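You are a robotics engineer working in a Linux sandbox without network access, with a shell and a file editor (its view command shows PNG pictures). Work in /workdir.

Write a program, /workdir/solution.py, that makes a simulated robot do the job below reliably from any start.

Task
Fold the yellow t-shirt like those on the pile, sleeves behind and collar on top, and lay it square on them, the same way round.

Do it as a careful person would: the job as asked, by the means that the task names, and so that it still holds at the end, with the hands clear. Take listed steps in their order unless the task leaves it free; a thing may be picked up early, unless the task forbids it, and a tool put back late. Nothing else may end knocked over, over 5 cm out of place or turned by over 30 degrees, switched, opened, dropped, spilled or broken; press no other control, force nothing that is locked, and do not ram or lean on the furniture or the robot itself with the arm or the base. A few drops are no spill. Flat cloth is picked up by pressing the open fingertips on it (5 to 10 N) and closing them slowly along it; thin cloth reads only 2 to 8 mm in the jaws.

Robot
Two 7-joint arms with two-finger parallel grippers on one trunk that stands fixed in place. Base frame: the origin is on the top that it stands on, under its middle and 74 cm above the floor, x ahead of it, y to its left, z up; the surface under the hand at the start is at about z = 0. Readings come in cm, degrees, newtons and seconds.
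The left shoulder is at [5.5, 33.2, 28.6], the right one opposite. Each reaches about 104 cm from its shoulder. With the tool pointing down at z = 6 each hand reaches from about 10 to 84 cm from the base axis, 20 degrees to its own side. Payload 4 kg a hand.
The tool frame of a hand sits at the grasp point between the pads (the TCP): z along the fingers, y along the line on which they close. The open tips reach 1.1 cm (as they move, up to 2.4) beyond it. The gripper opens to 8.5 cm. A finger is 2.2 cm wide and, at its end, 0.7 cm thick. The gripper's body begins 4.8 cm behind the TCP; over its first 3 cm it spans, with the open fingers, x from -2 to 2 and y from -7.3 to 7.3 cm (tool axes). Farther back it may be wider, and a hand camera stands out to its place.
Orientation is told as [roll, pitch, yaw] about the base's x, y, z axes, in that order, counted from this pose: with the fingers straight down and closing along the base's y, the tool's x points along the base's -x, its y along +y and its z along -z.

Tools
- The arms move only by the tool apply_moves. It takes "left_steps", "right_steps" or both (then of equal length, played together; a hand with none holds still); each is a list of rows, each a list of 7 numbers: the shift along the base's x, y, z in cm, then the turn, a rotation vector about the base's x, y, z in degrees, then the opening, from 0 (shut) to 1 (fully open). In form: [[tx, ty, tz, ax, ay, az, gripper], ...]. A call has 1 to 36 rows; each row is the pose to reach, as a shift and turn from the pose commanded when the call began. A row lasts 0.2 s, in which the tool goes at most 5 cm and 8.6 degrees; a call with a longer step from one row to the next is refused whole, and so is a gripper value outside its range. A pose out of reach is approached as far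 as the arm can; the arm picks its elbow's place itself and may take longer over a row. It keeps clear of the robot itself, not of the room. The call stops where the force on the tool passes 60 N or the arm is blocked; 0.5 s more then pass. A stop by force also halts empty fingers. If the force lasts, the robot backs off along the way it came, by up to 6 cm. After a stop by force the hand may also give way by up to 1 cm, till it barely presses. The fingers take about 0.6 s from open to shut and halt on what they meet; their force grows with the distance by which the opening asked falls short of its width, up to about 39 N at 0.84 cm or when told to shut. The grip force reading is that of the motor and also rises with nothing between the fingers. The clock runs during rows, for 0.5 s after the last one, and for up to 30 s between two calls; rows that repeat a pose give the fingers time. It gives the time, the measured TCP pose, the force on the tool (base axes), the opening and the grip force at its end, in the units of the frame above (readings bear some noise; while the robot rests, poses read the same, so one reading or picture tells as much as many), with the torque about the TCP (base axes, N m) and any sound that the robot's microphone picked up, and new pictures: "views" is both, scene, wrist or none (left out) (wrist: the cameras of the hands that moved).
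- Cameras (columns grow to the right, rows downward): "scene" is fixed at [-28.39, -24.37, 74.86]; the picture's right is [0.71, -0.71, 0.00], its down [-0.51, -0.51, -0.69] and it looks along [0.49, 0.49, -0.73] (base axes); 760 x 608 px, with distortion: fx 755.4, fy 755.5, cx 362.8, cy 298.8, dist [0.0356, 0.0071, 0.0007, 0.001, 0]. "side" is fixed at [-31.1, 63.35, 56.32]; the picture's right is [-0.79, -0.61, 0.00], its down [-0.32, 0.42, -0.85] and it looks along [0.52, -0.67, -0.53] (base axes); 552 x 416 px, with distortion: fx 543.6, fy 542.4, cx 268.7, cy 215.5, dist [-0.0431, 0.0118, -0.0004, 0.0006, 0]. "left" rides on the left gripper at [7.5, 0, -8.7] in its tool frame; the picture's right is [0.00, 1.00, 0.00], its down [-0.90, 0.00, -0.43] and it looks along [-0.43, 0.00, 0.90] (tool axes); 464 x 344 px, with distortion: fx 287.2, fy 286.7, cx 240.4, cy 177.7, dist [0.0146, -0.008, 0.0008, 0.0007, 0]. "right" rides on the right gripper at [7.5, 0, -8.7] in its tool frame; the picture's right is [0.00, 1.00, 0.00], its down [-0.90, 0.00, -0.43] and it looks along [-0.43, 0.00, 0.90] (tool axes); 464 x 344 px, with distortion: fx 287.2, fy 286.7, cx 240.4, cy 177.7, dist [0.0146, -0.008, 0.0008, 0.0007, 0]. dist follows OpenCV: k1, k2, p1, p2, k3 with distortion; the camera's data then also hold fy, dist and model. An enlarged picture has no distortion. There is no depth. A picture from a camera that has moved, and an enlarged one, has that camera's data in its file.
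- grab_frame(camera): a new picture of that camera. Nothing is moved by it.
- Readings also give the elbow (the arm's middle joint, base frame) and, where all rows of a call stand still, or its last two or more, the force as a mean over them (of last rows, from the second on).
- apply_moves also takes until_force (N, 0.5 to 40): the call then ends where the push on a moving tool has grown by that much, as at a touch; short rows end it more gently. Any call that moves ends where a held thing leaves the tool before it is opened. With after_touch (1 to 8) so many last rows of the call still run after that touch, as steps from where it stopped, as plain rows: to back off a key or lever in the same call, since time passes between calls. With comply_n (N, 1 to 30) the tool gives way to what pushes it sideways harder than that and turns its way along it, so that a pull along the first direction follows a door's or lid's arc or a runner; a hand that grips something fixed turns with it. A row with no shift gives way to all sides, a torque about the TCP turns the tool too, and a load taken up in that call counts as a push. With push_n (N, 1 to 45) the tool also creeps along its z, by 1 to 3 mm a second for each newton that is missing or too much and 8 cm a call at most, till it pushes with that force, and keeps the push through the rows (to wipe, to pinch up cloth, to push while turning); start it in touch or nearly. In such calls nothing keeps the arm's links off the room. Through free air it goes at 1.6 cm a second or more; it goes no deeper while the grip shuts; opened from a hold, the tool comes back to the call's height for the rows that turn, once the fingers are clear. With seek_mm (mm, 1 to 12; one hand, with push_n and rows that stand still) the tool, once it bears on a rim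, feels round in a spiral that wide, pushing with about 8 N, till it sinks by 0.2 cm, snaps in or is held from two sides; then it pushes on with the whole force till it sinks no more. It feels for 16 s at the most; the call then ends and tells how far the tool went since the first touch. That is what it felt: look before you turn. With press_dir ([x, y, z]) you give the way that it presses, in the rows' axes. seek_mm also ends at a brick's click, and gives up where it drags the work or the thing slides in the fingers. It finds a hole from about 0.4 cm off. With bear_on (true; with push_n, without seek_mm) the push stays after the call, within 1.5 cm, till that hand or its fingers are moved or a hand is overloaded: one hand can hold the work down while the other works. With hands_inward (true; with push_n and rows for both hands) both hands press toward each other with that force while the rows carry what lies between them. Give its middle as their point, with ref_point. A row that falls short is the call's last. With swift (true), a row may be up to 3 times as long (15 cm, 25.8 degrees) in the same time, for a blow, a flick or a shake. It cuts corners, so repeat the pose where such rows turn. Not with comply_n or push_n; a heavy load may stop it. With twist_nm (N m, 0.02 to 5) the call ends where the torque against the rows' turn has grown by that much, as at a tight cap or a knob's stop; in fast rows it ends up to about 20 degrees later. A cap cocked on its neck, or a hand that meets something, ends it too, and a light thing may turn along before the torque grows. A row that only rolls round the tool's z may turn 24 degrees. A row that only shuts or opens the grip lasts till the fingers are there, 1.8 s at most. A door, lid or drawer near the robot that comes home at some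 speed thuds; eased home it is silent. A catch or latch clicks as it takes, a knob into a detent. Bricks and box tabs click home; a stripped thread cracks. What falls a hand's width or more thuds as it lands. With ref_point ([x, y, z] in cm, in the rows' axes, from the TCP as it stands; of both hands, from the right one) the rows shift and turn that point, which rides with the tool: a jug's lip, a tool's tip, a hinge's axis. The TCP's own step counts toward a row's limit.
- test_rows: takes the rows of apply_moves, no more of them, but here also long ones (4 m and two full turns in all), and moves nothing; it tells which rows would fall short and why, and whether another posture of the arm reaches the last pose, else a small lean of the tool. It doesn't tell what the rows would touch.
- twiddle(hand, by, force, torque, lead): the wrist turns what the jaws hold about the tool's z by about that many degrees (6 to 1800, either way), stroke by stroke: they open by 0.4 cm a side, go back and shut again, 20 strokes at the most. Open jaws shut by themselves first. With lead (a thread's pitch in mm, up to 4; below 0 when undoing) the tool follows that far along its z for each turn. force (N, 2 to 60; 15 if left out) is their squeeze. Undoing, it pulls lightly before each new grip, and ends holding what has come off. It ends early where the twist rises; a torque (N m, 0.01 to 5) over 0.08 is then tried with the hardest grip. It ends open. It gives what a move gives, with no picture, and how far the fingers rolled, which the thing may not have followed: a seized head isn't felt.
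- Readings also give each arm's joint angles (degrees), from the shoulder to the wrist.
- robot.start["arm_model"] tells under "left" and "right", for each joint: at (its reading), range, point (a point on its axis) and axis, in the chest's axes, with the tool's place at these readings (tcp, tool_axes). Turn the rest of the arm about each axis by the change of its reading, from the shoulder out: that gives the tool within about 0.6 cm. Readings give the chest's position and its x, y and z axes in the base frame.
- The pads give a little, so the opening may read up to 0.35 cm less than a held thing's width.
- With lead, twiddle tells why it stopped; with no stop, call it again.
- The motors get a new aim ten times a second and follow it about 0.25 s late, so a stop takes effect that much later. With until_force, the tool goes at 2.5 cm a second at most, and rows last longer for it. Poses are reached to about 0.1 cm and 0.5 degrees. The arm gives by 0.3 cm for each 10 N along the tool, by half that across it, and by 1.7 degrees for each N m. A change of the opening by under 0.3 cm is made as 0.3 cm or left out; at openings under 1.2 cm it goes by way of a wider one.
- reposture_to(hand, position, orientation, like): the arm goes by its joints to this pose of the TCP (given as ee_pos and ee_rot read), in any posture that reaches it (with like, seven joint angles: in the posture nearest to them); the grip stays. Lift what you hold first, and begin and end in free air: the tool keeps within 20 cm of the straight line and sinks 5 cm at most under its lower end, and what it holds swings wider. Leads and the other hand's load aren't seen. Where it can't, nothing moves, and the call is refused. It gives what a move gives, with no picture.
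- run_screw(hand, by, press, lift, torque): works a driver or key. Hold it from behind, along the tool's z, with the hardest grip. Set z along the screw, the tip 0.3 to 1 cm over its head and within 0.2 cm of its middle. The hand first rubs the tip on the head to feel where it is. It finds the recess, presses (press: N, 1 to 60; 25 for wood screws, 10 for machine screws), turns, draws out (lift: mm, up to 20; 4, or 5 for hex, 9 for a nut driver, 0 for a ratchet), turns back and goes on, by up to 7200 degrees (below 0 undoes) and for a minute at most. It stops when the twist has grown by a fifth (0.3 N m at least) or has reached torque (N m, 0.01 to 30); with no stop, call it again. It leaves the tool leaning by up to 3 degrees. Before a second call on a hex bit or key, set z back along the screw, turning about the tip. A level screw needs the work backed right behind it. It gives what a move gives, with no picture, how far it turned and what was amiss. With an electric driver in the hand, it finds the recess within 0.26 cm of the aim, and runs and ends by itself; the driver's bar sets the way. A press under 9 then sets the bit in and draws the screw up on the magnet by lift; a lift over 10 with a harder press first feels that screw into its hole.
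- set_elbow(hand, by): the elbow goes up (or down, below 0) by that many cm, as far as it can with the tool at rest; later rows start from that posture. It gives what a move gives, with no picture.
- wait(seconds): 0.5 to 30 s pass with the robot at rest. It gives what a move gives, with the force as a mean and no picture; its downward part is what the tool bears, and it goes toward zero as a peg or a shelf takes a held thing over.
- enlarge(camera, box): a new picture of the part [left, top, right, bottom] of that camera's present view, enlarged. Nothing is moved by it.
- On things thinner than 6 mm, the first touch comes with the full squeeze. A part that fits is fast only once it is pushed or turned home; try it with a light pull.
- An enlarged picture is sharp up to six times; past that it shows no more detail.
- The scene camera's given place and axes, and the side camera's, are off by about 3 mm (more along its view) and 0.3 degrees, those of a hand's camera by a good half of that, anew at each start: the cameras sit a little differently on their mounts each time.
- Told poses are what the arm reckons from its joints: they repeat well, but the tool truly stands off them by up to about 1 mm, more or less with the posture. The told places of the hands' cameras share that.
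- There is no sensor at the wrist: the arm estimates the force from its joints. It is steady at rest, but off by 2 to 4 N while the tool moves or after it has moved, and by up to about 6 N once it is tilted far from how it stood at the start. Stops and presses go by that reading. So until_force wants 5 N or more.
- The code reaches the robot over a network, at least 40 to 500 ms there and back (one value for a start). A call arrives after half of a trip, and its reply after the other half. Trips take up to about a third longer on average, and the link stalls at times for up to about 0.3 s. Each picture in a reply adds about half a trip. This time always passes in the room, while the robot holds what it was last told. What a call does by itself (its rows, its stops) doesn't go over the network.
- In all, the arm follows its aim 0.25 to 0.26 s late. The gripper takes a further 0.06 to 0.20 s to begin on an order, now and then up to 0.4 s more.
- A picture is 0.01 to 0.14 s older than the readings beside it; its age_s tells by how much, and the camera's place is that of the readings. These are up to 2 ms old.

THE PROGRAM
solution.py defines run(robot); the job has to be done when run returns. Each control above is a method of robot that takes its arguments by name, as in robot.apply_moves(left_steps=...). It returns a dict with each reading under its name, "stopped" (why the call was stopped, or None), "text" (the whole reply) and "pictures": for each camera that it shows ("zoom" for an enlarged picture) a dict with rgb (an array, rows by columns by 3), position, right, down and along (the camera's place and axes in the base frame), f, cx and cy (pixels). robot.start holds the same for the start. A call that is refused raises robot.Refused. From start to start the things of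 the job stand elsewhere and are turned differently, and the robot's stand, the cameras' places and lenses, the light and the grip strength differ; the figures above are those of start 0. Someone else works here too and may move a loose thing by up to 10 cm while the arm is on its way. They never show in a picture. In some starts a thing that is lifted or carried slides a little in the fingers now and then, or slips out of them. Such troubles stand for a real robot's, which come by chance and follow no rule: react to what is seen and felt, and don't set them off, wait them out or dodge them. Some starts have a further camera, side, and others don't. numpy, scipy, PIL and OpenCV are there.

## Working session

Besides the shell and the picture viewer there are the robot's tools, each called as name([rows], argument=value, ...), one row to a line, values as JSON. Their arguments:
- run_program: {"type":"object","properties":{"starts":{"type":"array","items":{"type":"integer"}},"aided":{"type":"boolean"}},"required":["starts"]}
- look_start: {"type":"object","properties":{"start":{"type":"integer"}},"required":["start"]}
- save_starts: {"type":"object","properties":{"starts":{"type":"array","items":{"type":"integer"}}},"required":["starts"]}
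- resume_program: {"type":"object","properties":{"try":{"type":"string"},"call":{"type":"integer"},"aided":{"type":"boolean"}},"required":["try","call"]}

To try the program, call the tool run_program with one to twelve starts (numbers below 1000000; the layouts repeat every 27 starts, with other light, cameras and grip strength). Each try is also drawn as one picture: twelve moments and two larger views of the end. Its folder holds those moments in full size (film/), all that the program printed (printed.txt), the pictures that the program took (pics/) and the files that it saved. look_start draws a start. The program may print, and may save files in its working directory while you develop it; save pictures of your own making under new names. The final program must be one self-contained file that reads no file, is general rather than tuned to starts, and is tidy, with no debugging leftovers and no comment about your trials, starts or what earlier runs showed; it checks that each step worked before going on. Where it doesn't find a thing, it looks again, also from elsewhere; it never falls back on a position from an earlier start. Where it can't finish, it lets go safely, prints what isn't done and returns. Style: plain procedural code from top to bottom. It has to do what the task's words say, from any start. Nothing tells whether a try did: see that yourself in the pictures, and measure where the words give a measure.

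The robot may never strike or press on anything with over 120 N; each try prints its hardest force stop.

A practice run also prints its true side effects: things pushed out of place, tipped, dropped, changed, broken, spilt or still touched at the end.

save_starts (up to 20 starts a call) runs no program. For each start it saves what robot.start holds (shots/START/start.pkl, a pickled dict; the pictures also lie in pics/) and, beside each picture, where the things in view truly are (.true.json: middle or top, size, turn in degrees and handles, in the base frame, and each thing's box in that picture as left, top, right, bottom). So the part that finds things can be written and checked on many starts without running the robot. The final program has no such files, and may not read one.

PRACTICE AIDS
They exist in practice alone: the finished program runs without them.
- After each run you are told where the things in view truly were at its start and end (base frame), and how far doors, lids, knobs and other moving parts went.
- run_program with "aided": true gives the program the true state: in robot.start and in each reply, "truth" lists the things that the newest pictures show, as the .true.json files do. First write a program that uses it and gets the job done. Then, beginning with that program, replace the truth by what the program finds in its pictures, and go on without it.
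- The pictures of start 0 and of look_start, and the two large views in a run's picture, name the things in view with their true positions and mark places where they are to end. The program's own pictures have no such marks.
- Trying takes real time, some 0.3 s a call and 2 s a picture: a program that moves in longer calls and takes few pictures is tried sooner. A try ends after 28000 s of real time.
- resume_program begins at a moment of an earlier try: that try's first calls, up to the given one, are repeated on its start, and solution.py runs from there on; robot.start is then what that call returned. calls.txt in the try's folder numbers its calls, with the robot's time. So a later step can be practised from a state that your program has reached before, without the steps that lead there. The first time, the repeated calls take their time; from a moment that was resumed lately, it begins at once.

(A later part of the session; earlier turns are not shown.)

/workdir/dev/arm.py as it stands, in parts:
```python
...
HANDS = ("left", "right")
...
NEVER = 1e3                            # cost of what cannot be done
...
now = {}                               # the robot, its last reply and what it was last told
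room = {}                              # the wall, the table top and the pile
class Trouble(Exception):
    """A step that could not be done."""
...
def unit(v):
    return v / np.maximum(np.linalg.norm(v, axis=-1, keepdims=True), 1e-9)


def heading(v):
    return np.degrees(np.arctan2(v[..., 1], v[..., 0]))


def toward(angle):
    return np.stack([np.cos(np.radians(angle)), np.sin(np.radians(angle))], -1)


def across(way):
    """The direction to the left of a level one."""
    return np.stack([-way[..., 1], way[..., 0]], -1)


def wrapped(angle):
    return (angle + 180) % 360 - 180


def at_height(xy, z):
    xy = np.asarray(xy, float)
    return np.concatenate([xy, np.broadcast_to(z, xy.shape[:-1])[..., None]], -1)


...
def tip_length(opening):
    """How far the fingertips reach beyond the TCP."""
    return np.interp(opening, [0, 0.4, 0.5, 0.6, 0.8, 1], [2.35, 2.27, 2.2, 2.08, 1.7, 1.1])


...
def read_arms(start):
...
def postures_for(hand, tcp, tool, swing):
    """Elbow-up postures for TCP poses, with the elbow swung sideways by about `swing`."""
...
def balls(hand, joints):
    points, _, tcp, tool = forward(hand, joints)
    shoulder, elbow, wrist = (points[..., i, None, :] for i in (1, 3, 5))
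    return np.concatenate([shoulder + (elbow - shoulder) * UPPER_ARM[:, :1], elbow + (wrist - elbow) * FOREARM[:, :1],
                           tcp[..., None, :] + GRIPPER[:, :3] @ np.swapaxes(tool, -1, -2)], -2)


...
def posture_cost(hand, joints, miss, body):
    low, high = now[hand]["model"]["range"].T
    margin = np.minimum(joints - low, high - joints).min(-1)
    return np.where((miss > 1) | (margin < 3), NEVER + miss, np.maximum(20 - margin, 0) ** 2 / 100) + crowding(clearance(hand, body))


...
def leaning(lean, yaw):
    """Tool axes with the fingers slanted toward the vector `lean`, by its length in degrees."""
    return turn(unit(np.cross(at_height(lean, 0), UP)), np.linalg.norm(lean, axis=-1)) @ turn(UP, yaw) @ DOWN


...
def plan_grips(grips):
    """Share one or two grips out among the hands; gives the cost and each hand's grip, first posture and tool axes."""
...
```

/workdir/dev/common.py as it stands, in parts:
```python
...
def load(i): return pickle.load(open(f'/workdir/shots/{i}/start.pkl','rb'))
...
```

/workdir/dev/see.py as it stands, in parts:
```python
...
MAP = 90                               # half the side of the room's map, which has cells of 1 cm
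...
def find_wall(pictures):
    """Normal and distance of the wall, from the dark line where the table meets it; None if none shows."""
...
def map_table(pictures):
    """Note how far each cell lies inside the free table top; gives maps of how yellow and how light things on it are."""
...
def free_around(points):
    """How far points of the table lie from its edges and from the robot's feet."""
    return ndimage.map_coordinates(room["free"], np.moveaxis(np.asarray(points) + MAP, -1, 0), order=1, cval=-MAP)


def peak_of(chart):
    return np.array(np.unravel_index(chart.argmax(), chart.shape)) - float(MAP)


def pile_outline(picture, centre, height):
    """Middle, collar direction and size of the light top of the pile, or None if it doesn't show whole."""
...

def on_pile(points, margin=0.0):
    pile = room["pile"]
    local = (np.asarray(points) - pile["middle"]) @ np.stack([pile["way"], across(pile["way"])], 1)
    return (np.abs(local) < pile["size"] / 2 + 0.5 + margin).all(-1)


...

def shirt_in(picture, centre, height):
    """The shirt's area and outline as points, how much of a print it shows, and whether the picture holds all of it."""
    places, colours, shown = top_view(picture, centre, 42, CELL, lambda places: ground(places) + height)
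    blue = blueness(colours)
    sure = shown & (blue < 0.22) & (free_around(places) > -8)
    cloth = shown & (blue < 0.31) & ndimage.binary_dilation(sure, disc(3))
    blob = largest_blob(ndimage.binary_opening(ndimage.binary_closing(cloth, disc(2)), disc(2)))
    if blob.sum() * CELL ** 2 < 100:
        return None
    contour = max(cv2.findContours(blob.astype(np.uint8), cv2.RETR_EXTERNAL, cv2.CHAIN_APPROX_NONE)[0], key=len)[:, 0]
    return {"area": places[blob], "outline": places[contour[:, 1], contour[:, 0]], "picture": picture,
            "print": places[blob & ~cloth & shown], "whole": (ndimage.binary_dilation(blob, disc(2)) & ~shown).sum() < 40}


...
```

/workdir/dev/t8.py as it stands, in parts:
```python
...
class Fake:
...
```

View /workdir/dev/v.png

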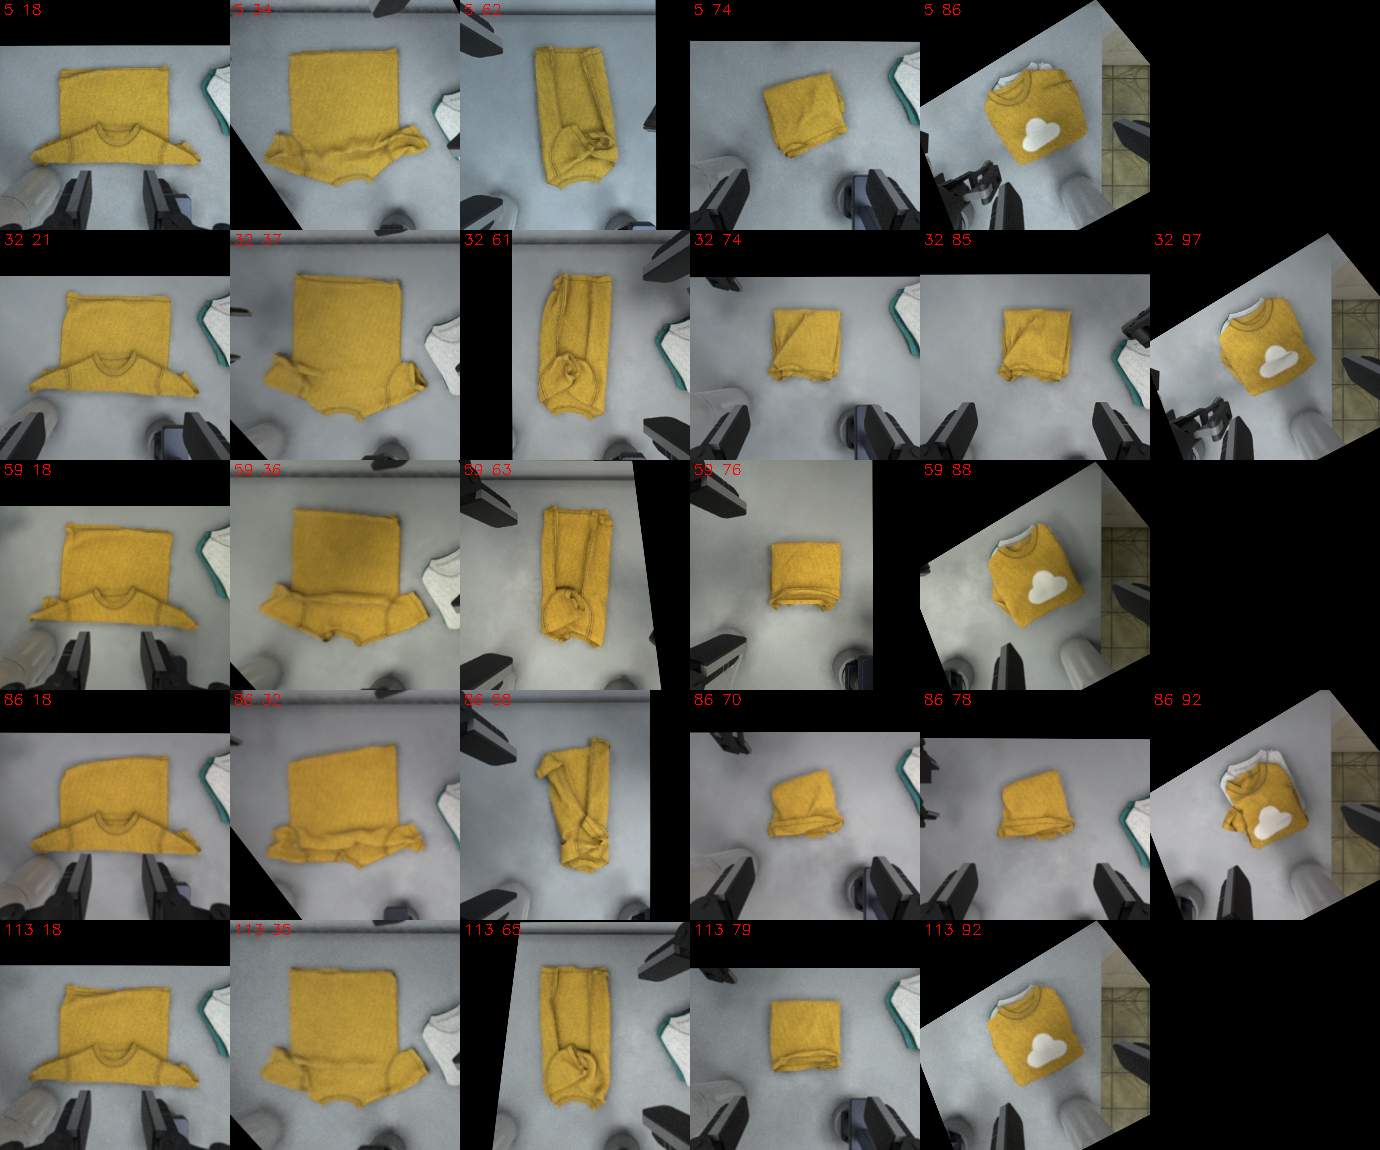

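```bash
cd /workdir; cat > dev/plans.py <<'E'
from see import *

# ---------------------------------------------------------------- the grips of each step

LENGTH = 38.5                          # of the spread shirt, from hem to collar
BODY = 14.0                            # half its width
SPAN = 22.0                            # half its width over the sleeves
SLEEVE_LINE = 24.0                     # from the hem to where the shirt doubles over when it hangs by its sleeves
DRAG = 12.0                            # how far the hem is drawn to spread the shirt
SIDES = np.array([1, -1])              # left and right, looking toward the collar


def spot(frame, along, aside):
    """A place on the table, from a frame: the middle of the hem and the way to the collar."""
    origin, way = frame
    return origin + np.asarray(along, float)[..., None] * way + np.asarray(aside, float)[..., None] * across(way)


def within(frame, points):
    """Places as their distances along and aside in a frame."""
    origin, way = frame
    return (points - origin) @ way, (points - origin) @ across(way)


def over_pile(path):
    """A path that is raised where it passes the pile."""
    path[1:, 2] = np.maximum(path[1:, 2], ground(path[1:, :2], 3.5) + 0.8)
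    return path


def arc(start, end, height, last):
    angles = np.linspace(0, np.pi, 7)
    return over_pile(at_height(start + (end - start) * (1 - np.cos(angles))[:, None] / 2, 0.1 + last * angles / np.pi + height * np.sin(angles)))


def lay_grips(frame, tips, closings):
    """Hang the shirt up by its sleeves, then draw it out on the table."""
    grips = []
    for side, tip, closing in zip(SIDES, tips, closings):
        places = np.r_[[tip, (tip + spot(frame, 13, side * 18)) / 2], spot(frame, [13, 12, 23, 37], side * SPAN)]
        grips.append({"path": over_pile(at_height(places, [0.1, 20, 33, 27, 13, 1.6])), "closing": closing, "fussy": 3})
    return grips


def spread_grips(way, pinches, reach):
    """Swing the hem up and over, so that the collar part falls open, and draw it back."""
    angles = np.radians(np.linspace(0, 103, 6))
    radii = np.interp(angles, [0, 1], [reach - 2, reach + 0.3])
    along = np.r_[reach - 1.2 - radii * np.cos(angles), reach - 4, reach - 15, 0.5, 3.5 - DRAG, 1.5 - DRAG]
    heights = np.r_[radii * np.sin(angles), reach - 1, reach - 4, 13, 4.5, 0.8]
    along[0], heights[0] = 0, 0.1
    return [{"path": over_pile(at_height(pinch + along[:, None] * way, heights)), "closing": heading(way), "wipe": -way}
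            for pinch in pinches]


def side_grips(frame, side, pinches, widths):
    """Turn a sleeve and the hem's corner over, so that the fold runs at the given distances from the middle."""
    inward, grips = -side * across(frame[1]), []
    for pinch, width, last in zip(pinches, widths, (1.3, 0.8)):
        travel = 2 * (side * within(frame, pinch)[1] - width) - TRAVEL_LESS
        grips.append({"path": arc(pinch, pinch + travel * inward, 0.45 * travel + 0.3, last), "closing": heading(inward),
                      "wipe": 3.5 * inward})
    return grips


TRAVEL_LESS = 2.2


def half_grips(way, pinches, ends):
    """Turn the hem over onto the shoulders."""
    return [{"path": arc(pinch, end, 15.5, 1.5), "closing": heading(way), "wipe": 3.5 * way} for pinch, end in zip(pinches, ends)]


def pile_grips(way, pinches, offsets):
    """Lift the folded shirt by its fold and lay it down the other way up, from the pile's collar edge to its foot."""
    pile = room["pile"]
    foot = (pile["middle"] - pile["size"][0] / 2 * pile["way"], pile["way"])
    spin = wrapped(heading(-pile["way"]) - heading(way))
    middle = np.mean([pinch - offset * across(way) for pinch, offset in zip(pinches, offsets)], axis=0) + 15 * way
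    shares = np.linspace(0, 1, 5)
    grips = []
    for pinch, offset in zip(pinches, offsets):
        lift = at_height(pinch + np.array([0, 5, 12])[:, None] * way, [0.3, 11, 19])
        flight = middle + shares[:, None] * (spot(foot, 23, 0) - middle) + offset * across(toward(heading(way) + spin * shares))
        landing = at_height(spot(foot, [22.5, 18, 12, 7.3, 3.9], -offset), pile["top"] + np.array([18.4, 16, 12, 7, 1.3]))
        grips.append({"path": np.r_[lift, at_height(flight, pile["top"] + 24), landing], "closing": heading(way), "opening": 0.5,
                      "spin": spin * np.r_[0, 0, 0, shares, np.ones(5)], "wipe": -3 * pile["way"]})
    return grips


# ---------------------------------------------------------------- choosing where to work

def chart_reach():
    """Note for each hand how well it can work at each place, on the table and above it."""
    steps = np.arange(-MAP, MAP, 4.0)
    places = np.stack(np.meshgrid(steps, steps, [0.0, 28.0], indexing="ij"), -1)
    usable = free_around(places[..., :2]) > -10
    leans = np.r_[[(0, 0)], 22 * toward(np.arange(0, 360, 90))]
    for hand in HANDS:
        tips = places[usable][:, None, None]
        tool = leaning(leans[:, None], heading(tips - now[hand]["model"]["shoulder"]) + np.array([90, 180, 270]))
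        joints, miss = postures_for(hand, tips - tip_length(0) * tool[..., 2], tool, np.zeros(1))
        cost = posture_cost(hand, joints, miss, balls(hand, joints)) + (leans ** 2).sum(1)[:, None] / 250
        now[hand]["reach"] = np.full(usable.shape, 20.0)
        now[hand]["reach"][usable] = np.minimum(np.sort(cost.min(1), axis=1)[:, :2], 20).mean(1)


def rough_cost(paths):
    """A quick guess at what two hands' paths (..., hand, point, xyz) cost, whichever hand takes which."""
    cells = np.moveaxis((paths + (MAP, MAP, 0)) / (4, 4, 28), -1, 0)
    left, right = (ndimage.map_coordinates(now[hand]["reach"], cells, order=1, mode="nearest").max(-1) for hand in HANDS)
    leftward = unit(paths[..., 0, :, :2] - paths[..., 1, :, :2])[..., 1].mean(-1)
    return np.minimum(left[..., 0] + right[..., 1] + 30 * np.maximum(0.3 - leftward, 0) ** 2,
                      left[..., 1] + right[..., 0] + 30 * np.maximum(0.3 + leftward, 0) ** 2)


def moved(points, poses, pivot):
    """Points after they were turned about a pivot and brought to poses (x, y, turn); heights stay."""
    ways = toward(poses[..., 2]).reshape(poses.shape[:-1] + (1,) * (points.ndim - 1) + (2,))
    offsets = points[..., :2] - pivot
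    places = poses[..., :2].reshape(ways.shape) + offsets[..., :1] * ways + offsets[..., 1:] * across(ways)
    return places if points.shape[-1] == 2 else at_height(places, points[..., 2])


def best_pose(poses, guesses, true_cost, tries):
    """The best of the poses with the lowest guessed costs; the neighbours of poor ones are passed over."""
    best, guesses = (NEVER, None), guesses.copy()
    for _ in range(tries):
        i = guesses.argmin()
        if guesses[i] >= NEVER:
            break
        cost = true_cost(poses[i], best[0])
        best = min(best, (cost, poses[i]), key=lambda pair: pair[0])
        apart = np.linalg.norm(poses[:, :2] - poses[i, :2], axis=1) + np.abs(wrapped(poses[:, 2] - poses[i, 2])) / 3
        guesses += (6 if cost > best[0] + 5 or cost >= NEVER else 1.5) * np.exp(-(apart / 7) ** 2)
        guesses[i] = NEVER
    return best


def usual_steps(frame):
    """The grips of all steps on the table, for a shirt that lies as it should."""
    way = frame[1]
    return [spread_grips(way, spot(frame, DRAG + 0.5, SIDES * (BODY - 2)), SLEEVE_LINE),
            lay_grips(frame, spot(frame, 20, SIDES * 13), [heading(way)] * 2),
            half_grips(way, spot(frame, 1, SIDES * 6.2), spot(frame, 32, SIDES * 6.2))] + \
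           [side_grips(frame, side, spot(frame, [26, 1.5], side * np.array([SPAN - 2.5, BODY - 0.5])), (8.8, 8.3)) for side in SIDES]


def choose_frame():
    """Where and which way round the shirt can be spread and folded with both hands."""
    steps = np.arange(-75.0, 76, 2)
    poses = np.stack(np.meshgrid(steps, steps, np.arange(0.0, 360, 7.5)), -1).reshape(-1, 3)
    poses = poses[bare_around(poses[:, :2]) > 11]
    frame, pivot = (np.zeros(2), toward(0)), np.array([LENGTH / 2, 0])
    body = np.array([(along, side * BODY) for along in range(0, 37, 4) for side in SIDES] + [(along, aside) for along in (0, LENGTH) for aside in (-7, 0, 7)])
    sleeves = np.array([(along, side * aside) for along, aside in ((22, 18), (25, 22), (30, 22), (36, 22), (35, 18), (43, 5)) for side in SIDES])

    def squeeze(poses):
        tips = moved(sleeves, poses, pivot)
        return ((np.maximum(3 - bare_around(moved(body, poses, pivot)), 0) ** 2).sum(-1)
                + (np.maximum(2 - free_around(tips), 0) ** 2).sum(-1) / 2 + np.maximum(3 - bare_around(tips), 0).sum(-1) / 2)

    def true_cost(pose, limit):
        cost = squeeze(pose)
        for grips in usual_steps((moved(frame[0], pose, pivot), toward(pose[2]))):
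            cost += plan_grips(grips)[0] if cost < limit else NEVER
        now['dbg'].append((pose, cost))  # DEBUG
        return cost

    poses = poses[squeeze(poses) < 60]
    guesses = squeeze(poses) + sum(rough_cost(moved(np.array([grip["path"] for grip in grips]), poses, pivot)) for grips in usual_steps(frame))
    now['dbg'] = []; now['guess'] = (poses, guesses, squeeze)  # DEBUG
    cost, pose = best_pose(poses, guesses, true_cost, 60)
    if cost >= NEVER:
        raise Trouble("there is no room to spread the shirt")
    return moved(frame[0], pose, pivot), toward(pose[2])
E
python - <<'E'
s=open('/workdir/dev/see.py').read()
a=s.index('def on_pile'); b=s.index('def shirt_in')
s=s[:a]+'''def off_pile(points):
    """How far places lie from the pile's edge; below 0 on it."""
    pile = room["pile"]
    beyond = np.abs((np.asarray(points) - pile["middle"]) @ np.stack([pile["way"], across(pile["way"])], 1)) - pile["size"] / 2 - 0.5
    return np.linalg.norm(np.maximum(beyond, 0), axis=-1) + np.minimum(beyond.max(-1), 0)


def bare_around(points):
    """How far the bare table reaches round these places."""
    return np.minimum(free_around(points), off_pile(points))


def ground(points, margin=0.0):
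    """Height of what cloth at these places lies on."""
    return (off_pile(points) < margin) * room["pile"]["top"]


'''+s[b:]
open('/workdir/dev/see.py','w').write(s)
E
cat > /tmp/rooms.py <<'E'
import sys,glob,pickle,re,os; sys.path.insert(0,'/workdir/dev'); os.chdir('/tmp')
from plans import *; from fake import Fake; from walls import *
def setup(s):
    f=f'/tmp/room{s}.pkl'
    rb=Fake(s%27); now['robot']=rb; now['reply']=rb.start; read_arms(rb.start)
    if os.path.exists(f):
        r,sh=pickle.load(open(f,'rb')); room.update(r); return sh
    P,Q,Y,W=pickle.load(open(f'/workdir/runs/013_start{s}/views.pkl','rb'))
    H=[p for p in P if p['rgb'].shape[0]==344][2:]
    w=find_wall(P); room['walls']=(w[0][None],np.array([w[1]])); ye,li=map_table(H)
    room['pile']=dict(pile_outline(Q[1],peak_of(li),3.2),top=4.1); sh=shirt_in(Q[0],peak_of(ye),1.5)
    pickle.dump((dict(room),sh),open(f,'wb')); return sh
E
cat > /tmp/c1.py <<'E'
from rooms import *
import time
for s in map(int,sys.argv[1:]):
    setup(s); t=time.time(); chart_reach(); t1=time.time()
    try: fr=choose_frame()
    except Trouble: fr=None
    D=sorted(now['dbg'],key=lambda x:x[1]); P,G,sq=now['guess']
    print(s,s%27,'t %.0f %.0f'%(t1-t,time.time()-t1),len(P),'feasible',sum(d[1]<NEVER for d in D),[(d[0].tolist(),round(d[1]),round(sq(d[0])),[i for i,e in enumerate(now['dbg']) if e is d][0]) for d in D[:3]],flush=True)
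    if fr:
        print('    ',[round(plan_grips(g)[0],1) for g in usual_steps(fr)])
        pickle.dump(fr,open(f'/tmp/frame{s}.pkl','wb'))
E
cd /tmp; export OMP_NUM_THREADS=1; (python c1.py 27 29 34 45 49 50 > c1a.txt 2>&1 &  python c1.py 28 30 31 39 47 52 > c1b.txt 2>&1; wait); cat c1a.txt c1b.txt
```

```text
27 0 t 2 49 9008 feasible 21 [([-27.0, 21.0, 127.5], 29, 1, 43), ([-27.0, 19.0, 45.0], 35, 1, 25), ([-25.0, 19.0, 52.5], 35, 0, 7)]
     [np.float64(7.2), np.float64(5.0), np.float64(9.5), np.float64(2.0), np.float64(4.5)]
29 2 t 2 26 5580 feasible 6 [([23.0, -3.0, 60.0], 44, 5, 6), ([21.0, -7.0, 60.0], 51, 9, 38), ([21.0, -5.0, 60.0], 51, 8, 13)]
     [np.float64(14.1), np.float64(5.5), np.float64(6.8), np.float64(6.4), np.float64(6.7)]
34 7 t 2 43 8961 feasible 11 [([29.0, 17.0, 142.5], 27, 2, 2), ([31.0, 5.0, 157.5], 28, 2, 16), ([31.0, 13.0, 135.0], 28, 0, 13)]
     [np.float64(5.4), np.float64(3.3), np.float64(6.1), np.float64(5.8), np.float64(5.0)]
45 18 t 2 25 11382 feasible 7 [([-21.0, -17.0, 37.5], 62, 6, 24), ([-21.0, -15.0, 37.5], 64, 12, 46), ([-21.0, -17.0, 45.0], 67, 9, 29)]
     [np.float64(5.9), np.float64(8.0), np.float64(16.6), np.float64(10.4), np.float64(15.3)]
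49 22 t 2 10 6115 feasible 0 [([-9.0, -27.0, 352.5], 3044, 18, 15), ([-11.0, -31.0, 0.0], 3047, 28, 27), ([-17.0, -23.0, 82.5], 4033, 1, 16)]
50 23 t 2 44 10699 feasible 19 [([-25.0, -21.0, 322.5], 47, 0, 18), ([-25.0, -21.0, 292.5], 47, 1, 50), ([-25.0, -21.0, 315.0], 49, 4, 4)]
     [np.float64(11.7), np.float64(6.9), np.float64(9.5), np.float64(6.8), np.float64(12.0)]
28 1 t 2 48 8980 feasible 19 [([-27.0, 21.0, 127.5], 29, 1, 39), ([-27.0, 23.0, 135.0], 36, 2, 27), ([-27.0, 21.0, 52.5], 36, 2, 1)]
     [np.float64(7.2), np.float64(5.0), np.float64(9.5), np.float64(2.0), np.float64(4.6)]
30 3 t 2 47 8574 feasible 21 [([-27.0, 21.0, 127.5], 30, 1, 45), ([-25.0, 21.0, 127.5], 34, 0, 40), ([-27.0, 21.0, 52.5], 36, 2, 1)]
     [np.float64(7.2), np.float64(5.0), np.float64(9.5), np.float64(2.0), np.float64(4.6)]
31 4 t 2 35 6458 feasible 7 [([25.0, -5.0, 60.0], 43, 15, 40), ([23.0, -5.0, 67.5], 44, 5, 0), ([25.0, -3.0, 52.5], 46, 5, 2)]
     [np.float64(5.9), np.float64(3.2), np.float64(5.9), np.float64(7.9), np.float64(5.7)]
39 12 t 3 15 5035 feasible 0 [([-27.0, 51.0, 142.5], 1060, 1, 46), ([-25.0, 51.0, 142.5], 1063, 0, 22), ([-25.0, 49.0, 142.5], 1065, 1, 14)]
47 20 t 2 33 6683 feasible 3 [([25.0, -5.0, 52.5], 40, 9, 1), ([25.0, -3.0, 52.5], 44, 3, 8), ([23.0, -7.0, 60.0], 47, 12, 55)]
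     [np.float64(8.0), np.float64(2.2), np.float64(6.9), np.float64(6.3), np.float64(7.6)]
52 25 t 2 37 7755 feasible 10 [([29.0, 15.0, 142.5], 29, 1, 23), ([29.0, 17.0, 142.5], 30, 2, 1), ([31.0, 7.0, 180.0], 31, 4, 33)]
     [np.float64(3.7), np.float64(4.2), np.float64(6.9), np.float64(7.0), np.float64(6.9)]
```

```bash
cd /tmp; ls /workdir/dev/plans.py /tmp/rooms.py; cat > /tmp/c2.py <<'E'
from rooms import *
ims=[]
T=np.array([(0,14),(21,14),(23,21),(30,23),(36,12),(38.5,5),(38.5,-5),(36,-12),(30,-23),(23,-21),(21,-14),(0,-14)],float)
for s in (27,29,39,45,49,50):
    sh=setup(s); g=np.arange(75,-75,-0.375); pl=np.stack(np.meshgrid(g,g,indexing='ij'),-1)
    im=np.zeros(pl.shape[:2]+(3,),np.uint8); im[free_around(pl)>0]=120; im[off_pile(pl)<0]=255
    px=lambda p:((75-np.asarray(p))[...,::-1]/0.375).astype(np.int32)
    cv2.polylines(im,[px(sh['outline'])],True,(255,220,0)); p=room['pile']; cv2.arrowedLine(im,px(p['middle']).tolist(),px(p['middle']+9*p['way']).tolist(),(255,0,0))
    if os.path.exists(f'/tmp/frame{s}.pkl'):
        fr=pickle.load(open(f'/tmp/frame{s}.pkl','rb')); cv2.polylines(im,[px(spot(fr,T[:,0],T[:,1]))],True,(0,255,0))
    cv2.putText(im,f'{s} ({s%27})',(3,14),0,0.5,(255,0,0),1); ims.append(im)
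cv2.imwrite('/workdir/dev/v.png',np.vstack([np.hstack(ims[k:k+3]) for k in (0,3)])[...,::-1])
E
OMP_NUM_THREADS=1 python c2.py
```

```text
/tmp/rooms.py
/workdir/dev/plans.py
```

View /workdir/dev/v.png

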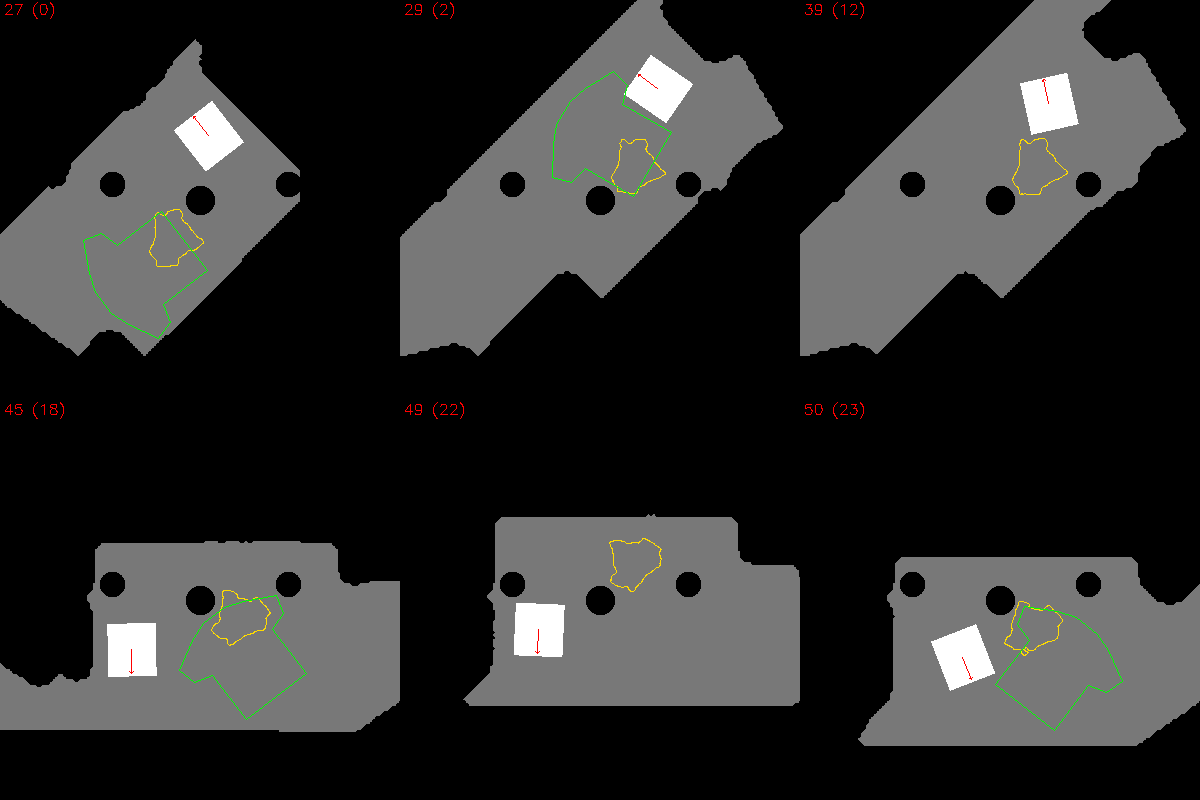

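```bash
cd /tmp; cat > /tmp/c3.py <<'E'
from rooms import *
import time, plans
for s in map(int,sys.argv[1:]):
    setup(s); chart_reach(); plans.best_pose=lambda *a:(0,np.zeros(3)); choose_frame(); P,G,sq=now['guess']
    keep=np.flatnonzero((sq(P)<35)&(G<np.percentile(G,45))); rng=np.random.default_rng(0); res=[]; t=time.time(); pv=np.array([LENGTH/2,0])
    for i in rng.permutation(keep):
        St=usual_steps((moved(np.zeros(2),P[i],pv),toward(P[i][2])))
        res.append((P[i],sq(P[i]),[plan_grips(g)[0] for g in St],[float(rough_cost(np.array([x['path'] for x in g]))) for g in St]))
        if time.time()-t>270: break
    pickle.dump(res,open(f'/tmp/ex{s}.pkl','wb')); print(s,len(keep),len(res))
E
export OMP_NUM_THREADS=1; (python c3.py 39 45 &  python c3.py 49 29; wait); python - <<'E'
import pickle,numpy as np
for s in (39,29,45,49):
    R=pickle.load(open(f'/tmp/ex{s}.pkl','rb')); E=np.array([r[2] for r in R]); G=np.array([r[3] for r in R])
    print(s,'feasible share',(E<500).mean(0).round(2),'all',(E<500).all(1).sum())
    for lo,hi in((0,2),(2,5),(5,10),(10,20),(20,99)):
        m=(G>=lo)&(G<hi); print('   rough',lo,hi,[(int(m[:,k].sum()),round(float((E[m[:,k],k]<500).mean()),2) if m[:,k].any() else None) for k in range(5)])
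    o=np.argsort(np.minimum(E,40).sum(1)+[r[1] for r in R])[:6]
    for i in o: print('  ',R[i][0],round(R[i][1]),E[i].round(),G[i].round())
E
```

```text
49 2367 460
29 1940 394
39 1971 425
45 4871 344
39 feasible share [0.22 0.26 0.29 0.47 0.49] all 1
   rough 0 2 [(0, None), (0, None), (0, None), (0, None), (0, None)]
   rough 2 5 [(0, None), (2, 1.0), (0, None), (13, 1.0), (1, 1.0)]
   rough 5 10 [(1, 0.0), (23, 0.61), (0, None), (32, 0.97), (10, 1.0)]
   rough 10 20 [(11, 0.09), (50, 0.3), (17, 0.24), (66, 0.89), (45, 0.87)]
   rough 20 99 [(413, 0.23), (350, 0.23), (408, 0.29), (314, 0.31), (369, 0.43)]
   [-27.   47.   37.5] 2 [  24.   11.   12. 1000.   10.] [22. 21. 22. 20. 25.]
   [-23.   41.  112.5] 4 [30. 20. 22.  3. 22.] [36. 33. 31.  4. 14.]
   [-25.   51.  142.5] 0 [  16.   14.   24.    9. 1000.] [23. 36. 24.  7. 15.]
   [-19.   35.  112.5] 2 [  25. 1000.   20.    4.   15.] [36. 36. 29.  4. 13.]
   [-27.  47.  30.] 9 [  22.   11.   10. 1000.   15.] [27. 23. 22. 20. 25.]
   [-25.  49. 150.] 7 [  13.   11.   23.   13. 1000.] [23. 33. 24. 12. 13.]
29 feasible share [0.26 0.31 0.38 0.5  0.54] all 11
   rough 0 2 [(0, None), (0, None), (0, None), (0, None), (0, None)]
   rough 2 5 [(0, None), (3, 1.0), (13, 1.0), (24, 1.0), (11, 1.0)]
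   rough 5 10 [(5, 0.2), (17, 0.65), (7, 1.0), (26, 1.0), (16, 0.94)]
   rough 10 20 [(22, 0.59), (56, 0.52), (31, 0.45), (72, 0.93), (61, 0.95)]
   rough 20 99 [(367, 0.24), (318, 0.25), (343, 0.34), (272, 0.3), (306, 0.42)]
   [23. -3. 60.] 5 [14.  5.  7.  6.  7.] [23. 26.  5. 22.  4.]
   [25.  -3.  52.5] 13 [13.  3.  8. 10.  8.] [20. 17.  4. 19.  3.]
   [21.  -7.  52.5] 12 [11.  7. 14.  6. 17.] [22. 13. 20. 18. 19.]
   [21. -3. 75.] 20 [13. 15.  7. 20.  4.] [15. 29.  5. 24.  3.]
   [21.  -9.  52.5] 26 [ 8.  6. 15.  6. 18.] [18.  9. 21. 15. 20.]
   [ 25.   1. 210.] 19 [ 7.  6. 31.  7. 17.] [14. 15. 11.  3. 17.]
45 feasible share [0.43 0.36 0.53 0.6  0.65] all 10
   rough 0 2 [(0, None), (0, None), (0, None), (0, None), (1, 1.0)]
   rough 2 5 [(1, 1.0), (9, 1.0), (3, 1.0), (18, 1.0), (18, 1.0)]
   rough 5 10 [(14, 0.64), (20, 0.9), (18, 1.0), (22, 1.0), (39, 1.0)]
   rough 10 20 [(45, 0.56), (49, 0.57), (70, 0.74), (87, 0.84), (99, 0.93)]
   rough 20 99 [(284, 0.4), (266, 0.26), (253, 0.44), (217, 0.43), (187, 0.4)]
   [-19.  -21.  322.5] 8 [17. 11. 11. 18.  7.] [ 6. 14. 21.  9. 22.]
   [-23. -17.  60.] 1 [15. 12. 25. 13.  8.] [29. 32. 11. 12.  5.]
   [-21.  -31.  352.5] 4 [   9.    5.   11.    9. 1000.] [ 5.  5. 24. 11. 34.]
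   [-19. -23. 330.] 9 [19.  9. 11. 16. 13.] [ 6. 12. 21.  9. 26.]
   [-23. -21. 300.] 0 [17. 23. 12. 12. 14.] [ 7. 35. 15. 15. 22.]
   [-23. -17.  45.] 6 [ 9.  8. 29. 17. 13.] [23. 27. 15. 19.  4.]
49 feasible share [0.09 0.24 0.14 0.32 0.37] all 3
   rough 0 2 [(0, None), (0, None), (0, None), (0, None), (0, None)]
   rough 2 5 [(0, None), (6, 1.0), (0, None), (0, None), (1, 1.0)]
   rough 5 10 [(5, 0.4), (15, 0.93), (1, 0.0), (2, 1.0), (10, 1.0)]
   rough 10 20 [(30, 0.3), (69, 0.38), (36, 0.31), (57, 0.68), (60, 0.73)]
   rough 20 99 [(425, 0.07), (370, 0.17), (423, 0.12), (401, 0.26), (389, 0.3)]
   [ -9.  -27.  337.5] 22 [19.  9. 25. 18. 24.] [ 8. 17. 39. 22. 40.]
   [-11.  -31.  352.5] 32 [10.  5. 17. 18. 42.] [ 8.  6. 39. 15. 22.]
   [-11. -33.   0.] 31 [  11.    6.   15.   23. 1000.] [14.  5. 38. 14. 21.]
   [-11. -17. 315.] 31 [1000.   10.   22.   15.   14.] [22. 14. 28. 23. 28.]
   [-11. -33. 195.] 22 [  18.    6. 1000. 1000.    6.] [40. 23. 36. 25. 13.]
   [-11.  -29.  337.5] 29 [1000.    5.   19.   18.   22.] [12.  7. 38. 19. 39.]
```

```bash
cd /workdir; python - <<'E'
s=open('dev/plans.py').read()
a=s.index('def chart_reach'); b=s.index('def moved')
s=s[:a]+'''def chart_reach():
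    """Note for each hand how well it can work at each place, on the table and above it."""
    steps = np.arange(-MAP, MAP, 3.0)
    places = np.stack(np.meshgrid(steps, steps, [0.0, 15.0, 30.0], indexing="ij"), -1)
    leans = np.r_[[(0, 0)], 15 * toward(np.arange(0, 360, 90)), 30 * toward(np.arange(0, 360, 60))]
    for hand in HANDS:
        outward = places - now[hand]["model"]["shoulder"]
        reach = now[hand]["reach"] = np.full(places.shape[:-1], 20.0)
        usable = (free_around(places[..., :2]) > -9) & (np.linalg.norm(outward, axis=-1) < 100)
        for lean in leans:
            toll = (lean ** 2).sum() / 200
            open_cells = usable & (reach > toll + 1)
            tool = leaning(lean, heading(outward[open_cells])[:, None, None] + np.array([90, 180, 270]))
            tcp = places[open_cells][:, None, None] - tip_length(0) * tool[..., 2]
            joints, miss = postures_for(hand, tcp, tool, np.array([[0], [-50], [50]]))
            cost = posture_cost(hand, joints, miss, balls(hand, joints)).min((1, 2))
            reach[open_cells] = np.minimum(reach[open_cells], cost + toll)


def rough_cost(paths):
    """A quick guess at what two hands' paths (..., hand, point, xyz) cost, whichever hand takes which."""
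    cells = np.moveaxis((paths + (MAP, MAP, 0)) / (3, 3, 15), -1, 0)
    left, right = (ndimage.map_coordinates(now[hand]["reach"], cells, order=1, mode="nearest").max(-1) for hand in HANDS)
    shoulders = [now[hand]["model"]["shoulder"][:2] for hand in HANDS]
    costs = []
    for first, second in ((0, 1), (1, 0)):
        tips = paths[..., first, :, :2], paths[..., second, :, :2]
        apart = unit(unit(shoulders[0] - tips[0]) - unit(shoulders[1] - tips[1]))
        crossed = np.maximum(0.3 - (apart * unit(tips[0] - tips[1])).sum(-1), 0).max(-1)
        costs.append(left[..., first] + right[..., second] + 25 * crossed)
    return np.minimum(*costs)


'''+s[b:]
open('dev/plans.py','w').write(s)
E
cat > /tmp/c4.py <<'E'
from rooms import *
import time
pv=np.array([LENGTH/2,0])
for s in map(int,sys.argv[1:]):
    setup(s); t=time.time(); f=f'/tmp/reach{s}.pkl'
    if os.path.exists(f): now['left']['reach'],now['right']['reach']=pickle.load(open(f,'rb'))
    else: chart_reach(); pickle.dump((now['left']['reach'],now['right']['reach']),open(f,'wb'))
    R=pickle.load(open(f'/tmp/ex{s}.pkl','rb')); E=np.array([r[2] for r in R]); P=np.array([r[0] for r in R])
    G=np.stack([rough_cost(moved(np.array([x['path'] for x in g]),P,pv)) for g in usual_steps((np.zeros(2),toward(0)))],1)
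    print(s,'%.0f s'%(time.time()-t))
    for lo,hi in((0,2),(2,5),(5,10),(10,15),(15,20),(20,99)):
        m=(G>=lo)&(G<hi); print('   rough',lo,hi,[(int(m[:,k].sum()),round(float((E[m[:,k],k]<500).mean()),2) if m[:,k].any() else None) for k in range(5)])
    tot=G.sum(1)+[r[1] for r in R]; print('   ranks of feasible',np.flatnonzero((E[np.argsort(tot)]<500).all(1)))
E
cd /tmp; export OMP_NUM_THREADS=1; (python c4.py 39 45 >a.txt &  python c4.py 49 29 >b.txt; wait); cat a.txt b.txt
```

```text
39 15 s
   rough 0 2 [(0, None), (0, None), (0, None), (13, 1.0), (0, None)]
   rough 2 5 [(0, None), (2, 1.0), (0, None), (46, 0.96), (12, 1.0)]
   rough 5 10 [(4, 1.0), (20, 1.0), (1, 1.0), (14, 1.0), (69, 0.97)]
   rough 10 15 [(2, 1.0), (22, 0.95), (10, 1.0), (31, 0.84), (20, 0.85)]
   rough 15 20 [(12, 0.33), (15, 0.73), (11, 0.64), (39, 0.69), (40, 0.88)]
   rough 20 99 [(407, 0.21), (366, 0.16), (403, 0.26), (282, 0.27), (284, 0.27)]
   ranks of feasible [25]
45 14 s
   rough 0 2 [(0, None), (2, 1.0), (0, None), (3, 1.0), (5, 1.0)]
   rough 2 5 [(3, 1.0), (14, 1.0), (7, 1.0), (25, 1.0), (42, 1.0)]
   rough 5 10 [(16, 0.94), (18, 1.0), (57, 0.93), (56, 1.0), (47, 0.98)]
   rough 10 15 [(11, 0.91), (24, 0.96), (45, 0.87), (38, 0.87), (43, 0.88)]
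   rough 15 20 [(32, 0.56), (10, 0.7), (40, 0.85), (35, 0.74), (45, 0.84)]
   rough 20 99 [(282, 0.36), (276, 0.22), (195, 0.26), (187, 0.34), (162, 0.34)]
   ranks of feasible [  2   4   8  14  17  63  64  78 112 122]
49 13 s
   rough 0 2 [(0, None), (0, None), (0, None), (0, None), (0, None)]
   rough 2 5 [(0, None), (2, 1.0), (0, None), (4, 1.0), (3, 1.0)]
   rough 5 10 [(3, 1.0), (9, 0.89), (1, 1.0), (23, 1.0), (29, 0.93)]
   rough 10 15 [(1, 0.0), (20, 0.7), (25, 0.76), (21, 0.95), (42, 0.98)]
   rough 15 20 [(10, 0.1), (12, 0.83), (31, 0.45), (14, 0.64), (28, 0.75)]
   rough 20 99 [(446, 0.08), (417, 0.18), (403, 0.07), (398, 0.23), (358, 0.22)]
   ranks of feasible [ 8 29 37]
29 16 s
   rough 0 2 [(0, None), (0, None), (0, None), (11, 1.0), (0, None)]
   rough 2 5 [(0, None), (5, 1.0), (3, 0.67), (48, 0.96), (25, 1.0)]
   rough 5 10 [(9, 1.0), (16, 1.0), (16, 1.0), (36, 0.94), (72, 0.97)]
   rough 10 15 [(8, 0.75), (14, 0.93), (15, 0.87), (40, 0.8), (25, 0.84)]
   rough 15 20 [(14, 0.64), (24, 0.67), (19, 0.84), (33, 0.61), (34, 0.76)]
   rough 20 99 [(363, 0.22), (335, 0.21), (341, 0.3), (226, 0.24), (238, 0.29)]
   ranks of feasible [  0   1   2   3   5   8  28  45 112 200 213]
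```

```bash
cd /tmp; cat > /tmp/c5.py <<'E'
from rooms import *
import itertools
from scipy.stats import rankdata
pv=np.array([LENGTH/2,0]); D={}
for s in (39,29,45,49):
    setup(s); rc=pickle.load(open(f'/tmp/reach{s}.pkl','rb')); R=pickle.load(open(f'/tmp/ex{s}.pkl','rb')); E=np.array([r[2] for r in R]); P=np.array([r[0] for r in R])
    D[s]=(rc,E,[moved(np.array([x['path'] for x in g]),P,pv) for g in usual_steps((np.zeros(2),toward(0)))],np.array([r[1] for r in R]),[now[h]['model']['shoulder'][:2] for h in HANDS])
def rough(paths,rc,sh,base,slope,wm,c0,cw):
    cells=np.moveaxis((paths+(MAP,MAP,0))/(3,3,15),-1,0); out=[]
    for r in rc:
        r=np.where(r>=base,base+slope*np.stack([ndimage.distance_transform_edt(r[...,k]>=19.9) for k in range(3)],-1),r)
        v=ndimage.map_coordinates(r,cells,order=1,mode='nearest'); out.append((1-wm)*v.max(-1)+wm*v.mean(-1))
    costs=[]
    for f,g in((0,1),(1,0)):
        t=paths[...,f,:,:2],paths[...,g,:,:2]; ap=unit(unit(sh[0]-t[0])-unit(sh[1]-t[1]))
        costs.append(out[0][...,f]+out[1][...,g]+cw*np.maximum(c0-(ap*unit(t[0]-t[1])).sum(-1),0).max(-1))
    return np.minimum(*costs)
res=[]
for prm in itertools.product((8,14,20),(3,8),(0,0.5),(-0.3,0.3,1),(0,8,25)):
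    auc=[]
    for s,(rc,E,PA,sq,sh) in D.items():
        G=np.stack([rough(p,rc,sh,*prm) for p in PA],1).ravel(); y=(E<500).ravel(); r=rankdata(-G); auc.append((r[y].mean()-(y.sum()+1)/2)/(~y).sum())
    res.append((np.mean(auc).round(3),prm,np.round(auc,2)))
for r in sorted(res,key=lambda r:-r[0])[:8]: print(r)
prm=max(res,key=lambda r:r[0])[1]
for s,(rc,E,PA,sq,sh) in D.items():
    tot=sum(rough(p,rc,sh,*prm) for p in PA)+sq; print(s,np.flatnonzero((E[np.argsort(tot)]<500).all(1)))
E
OMP_NUM_THREADS=1 python c5.py
```

```text
(np.float64(0.86), (20, 8, 0.5, 1, 8), array([0.84, 0.84, 0.88, 0.87]))
(np.float64(0.858), (14, 8, 0.5, 1, 8), array([0.84, 0.84, 0.88, 0.87]))
(np.float64(0.857), (20, 8, 0.5, 0.3, 8), array([0.83, 0.84, 0.88, 0.87]))
(np.float64(0.856), (14, 8, 0.5, 0.3, 8), array([0.83, 0.84, 0.88, 0.87]))
(np.float64(0.856), (20, 3, 0.5, 1, 8), array([0.85, 0.84, 0.88, 0.86]))
(np.float64(0.855), (14, 8, 0, 1, 8), array([0.83, 0.83, 0.88, 0.87]))
(np.float64(0.855), (20, 3, 0.5, 0.3, 8), array([0.84, 0.84, 0.88, 0.86]))
(np.float64(0.855), (20, 8, 0, 1, 8), array([0.83, 0.83, 0.88, 0.87]))
39 [146]
29 [  0   1   2   3   4   9  10 159 168 192 195]
45 [  2   3   7  17  24  26  27  76  91 112]
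49 [11 21 43]
```

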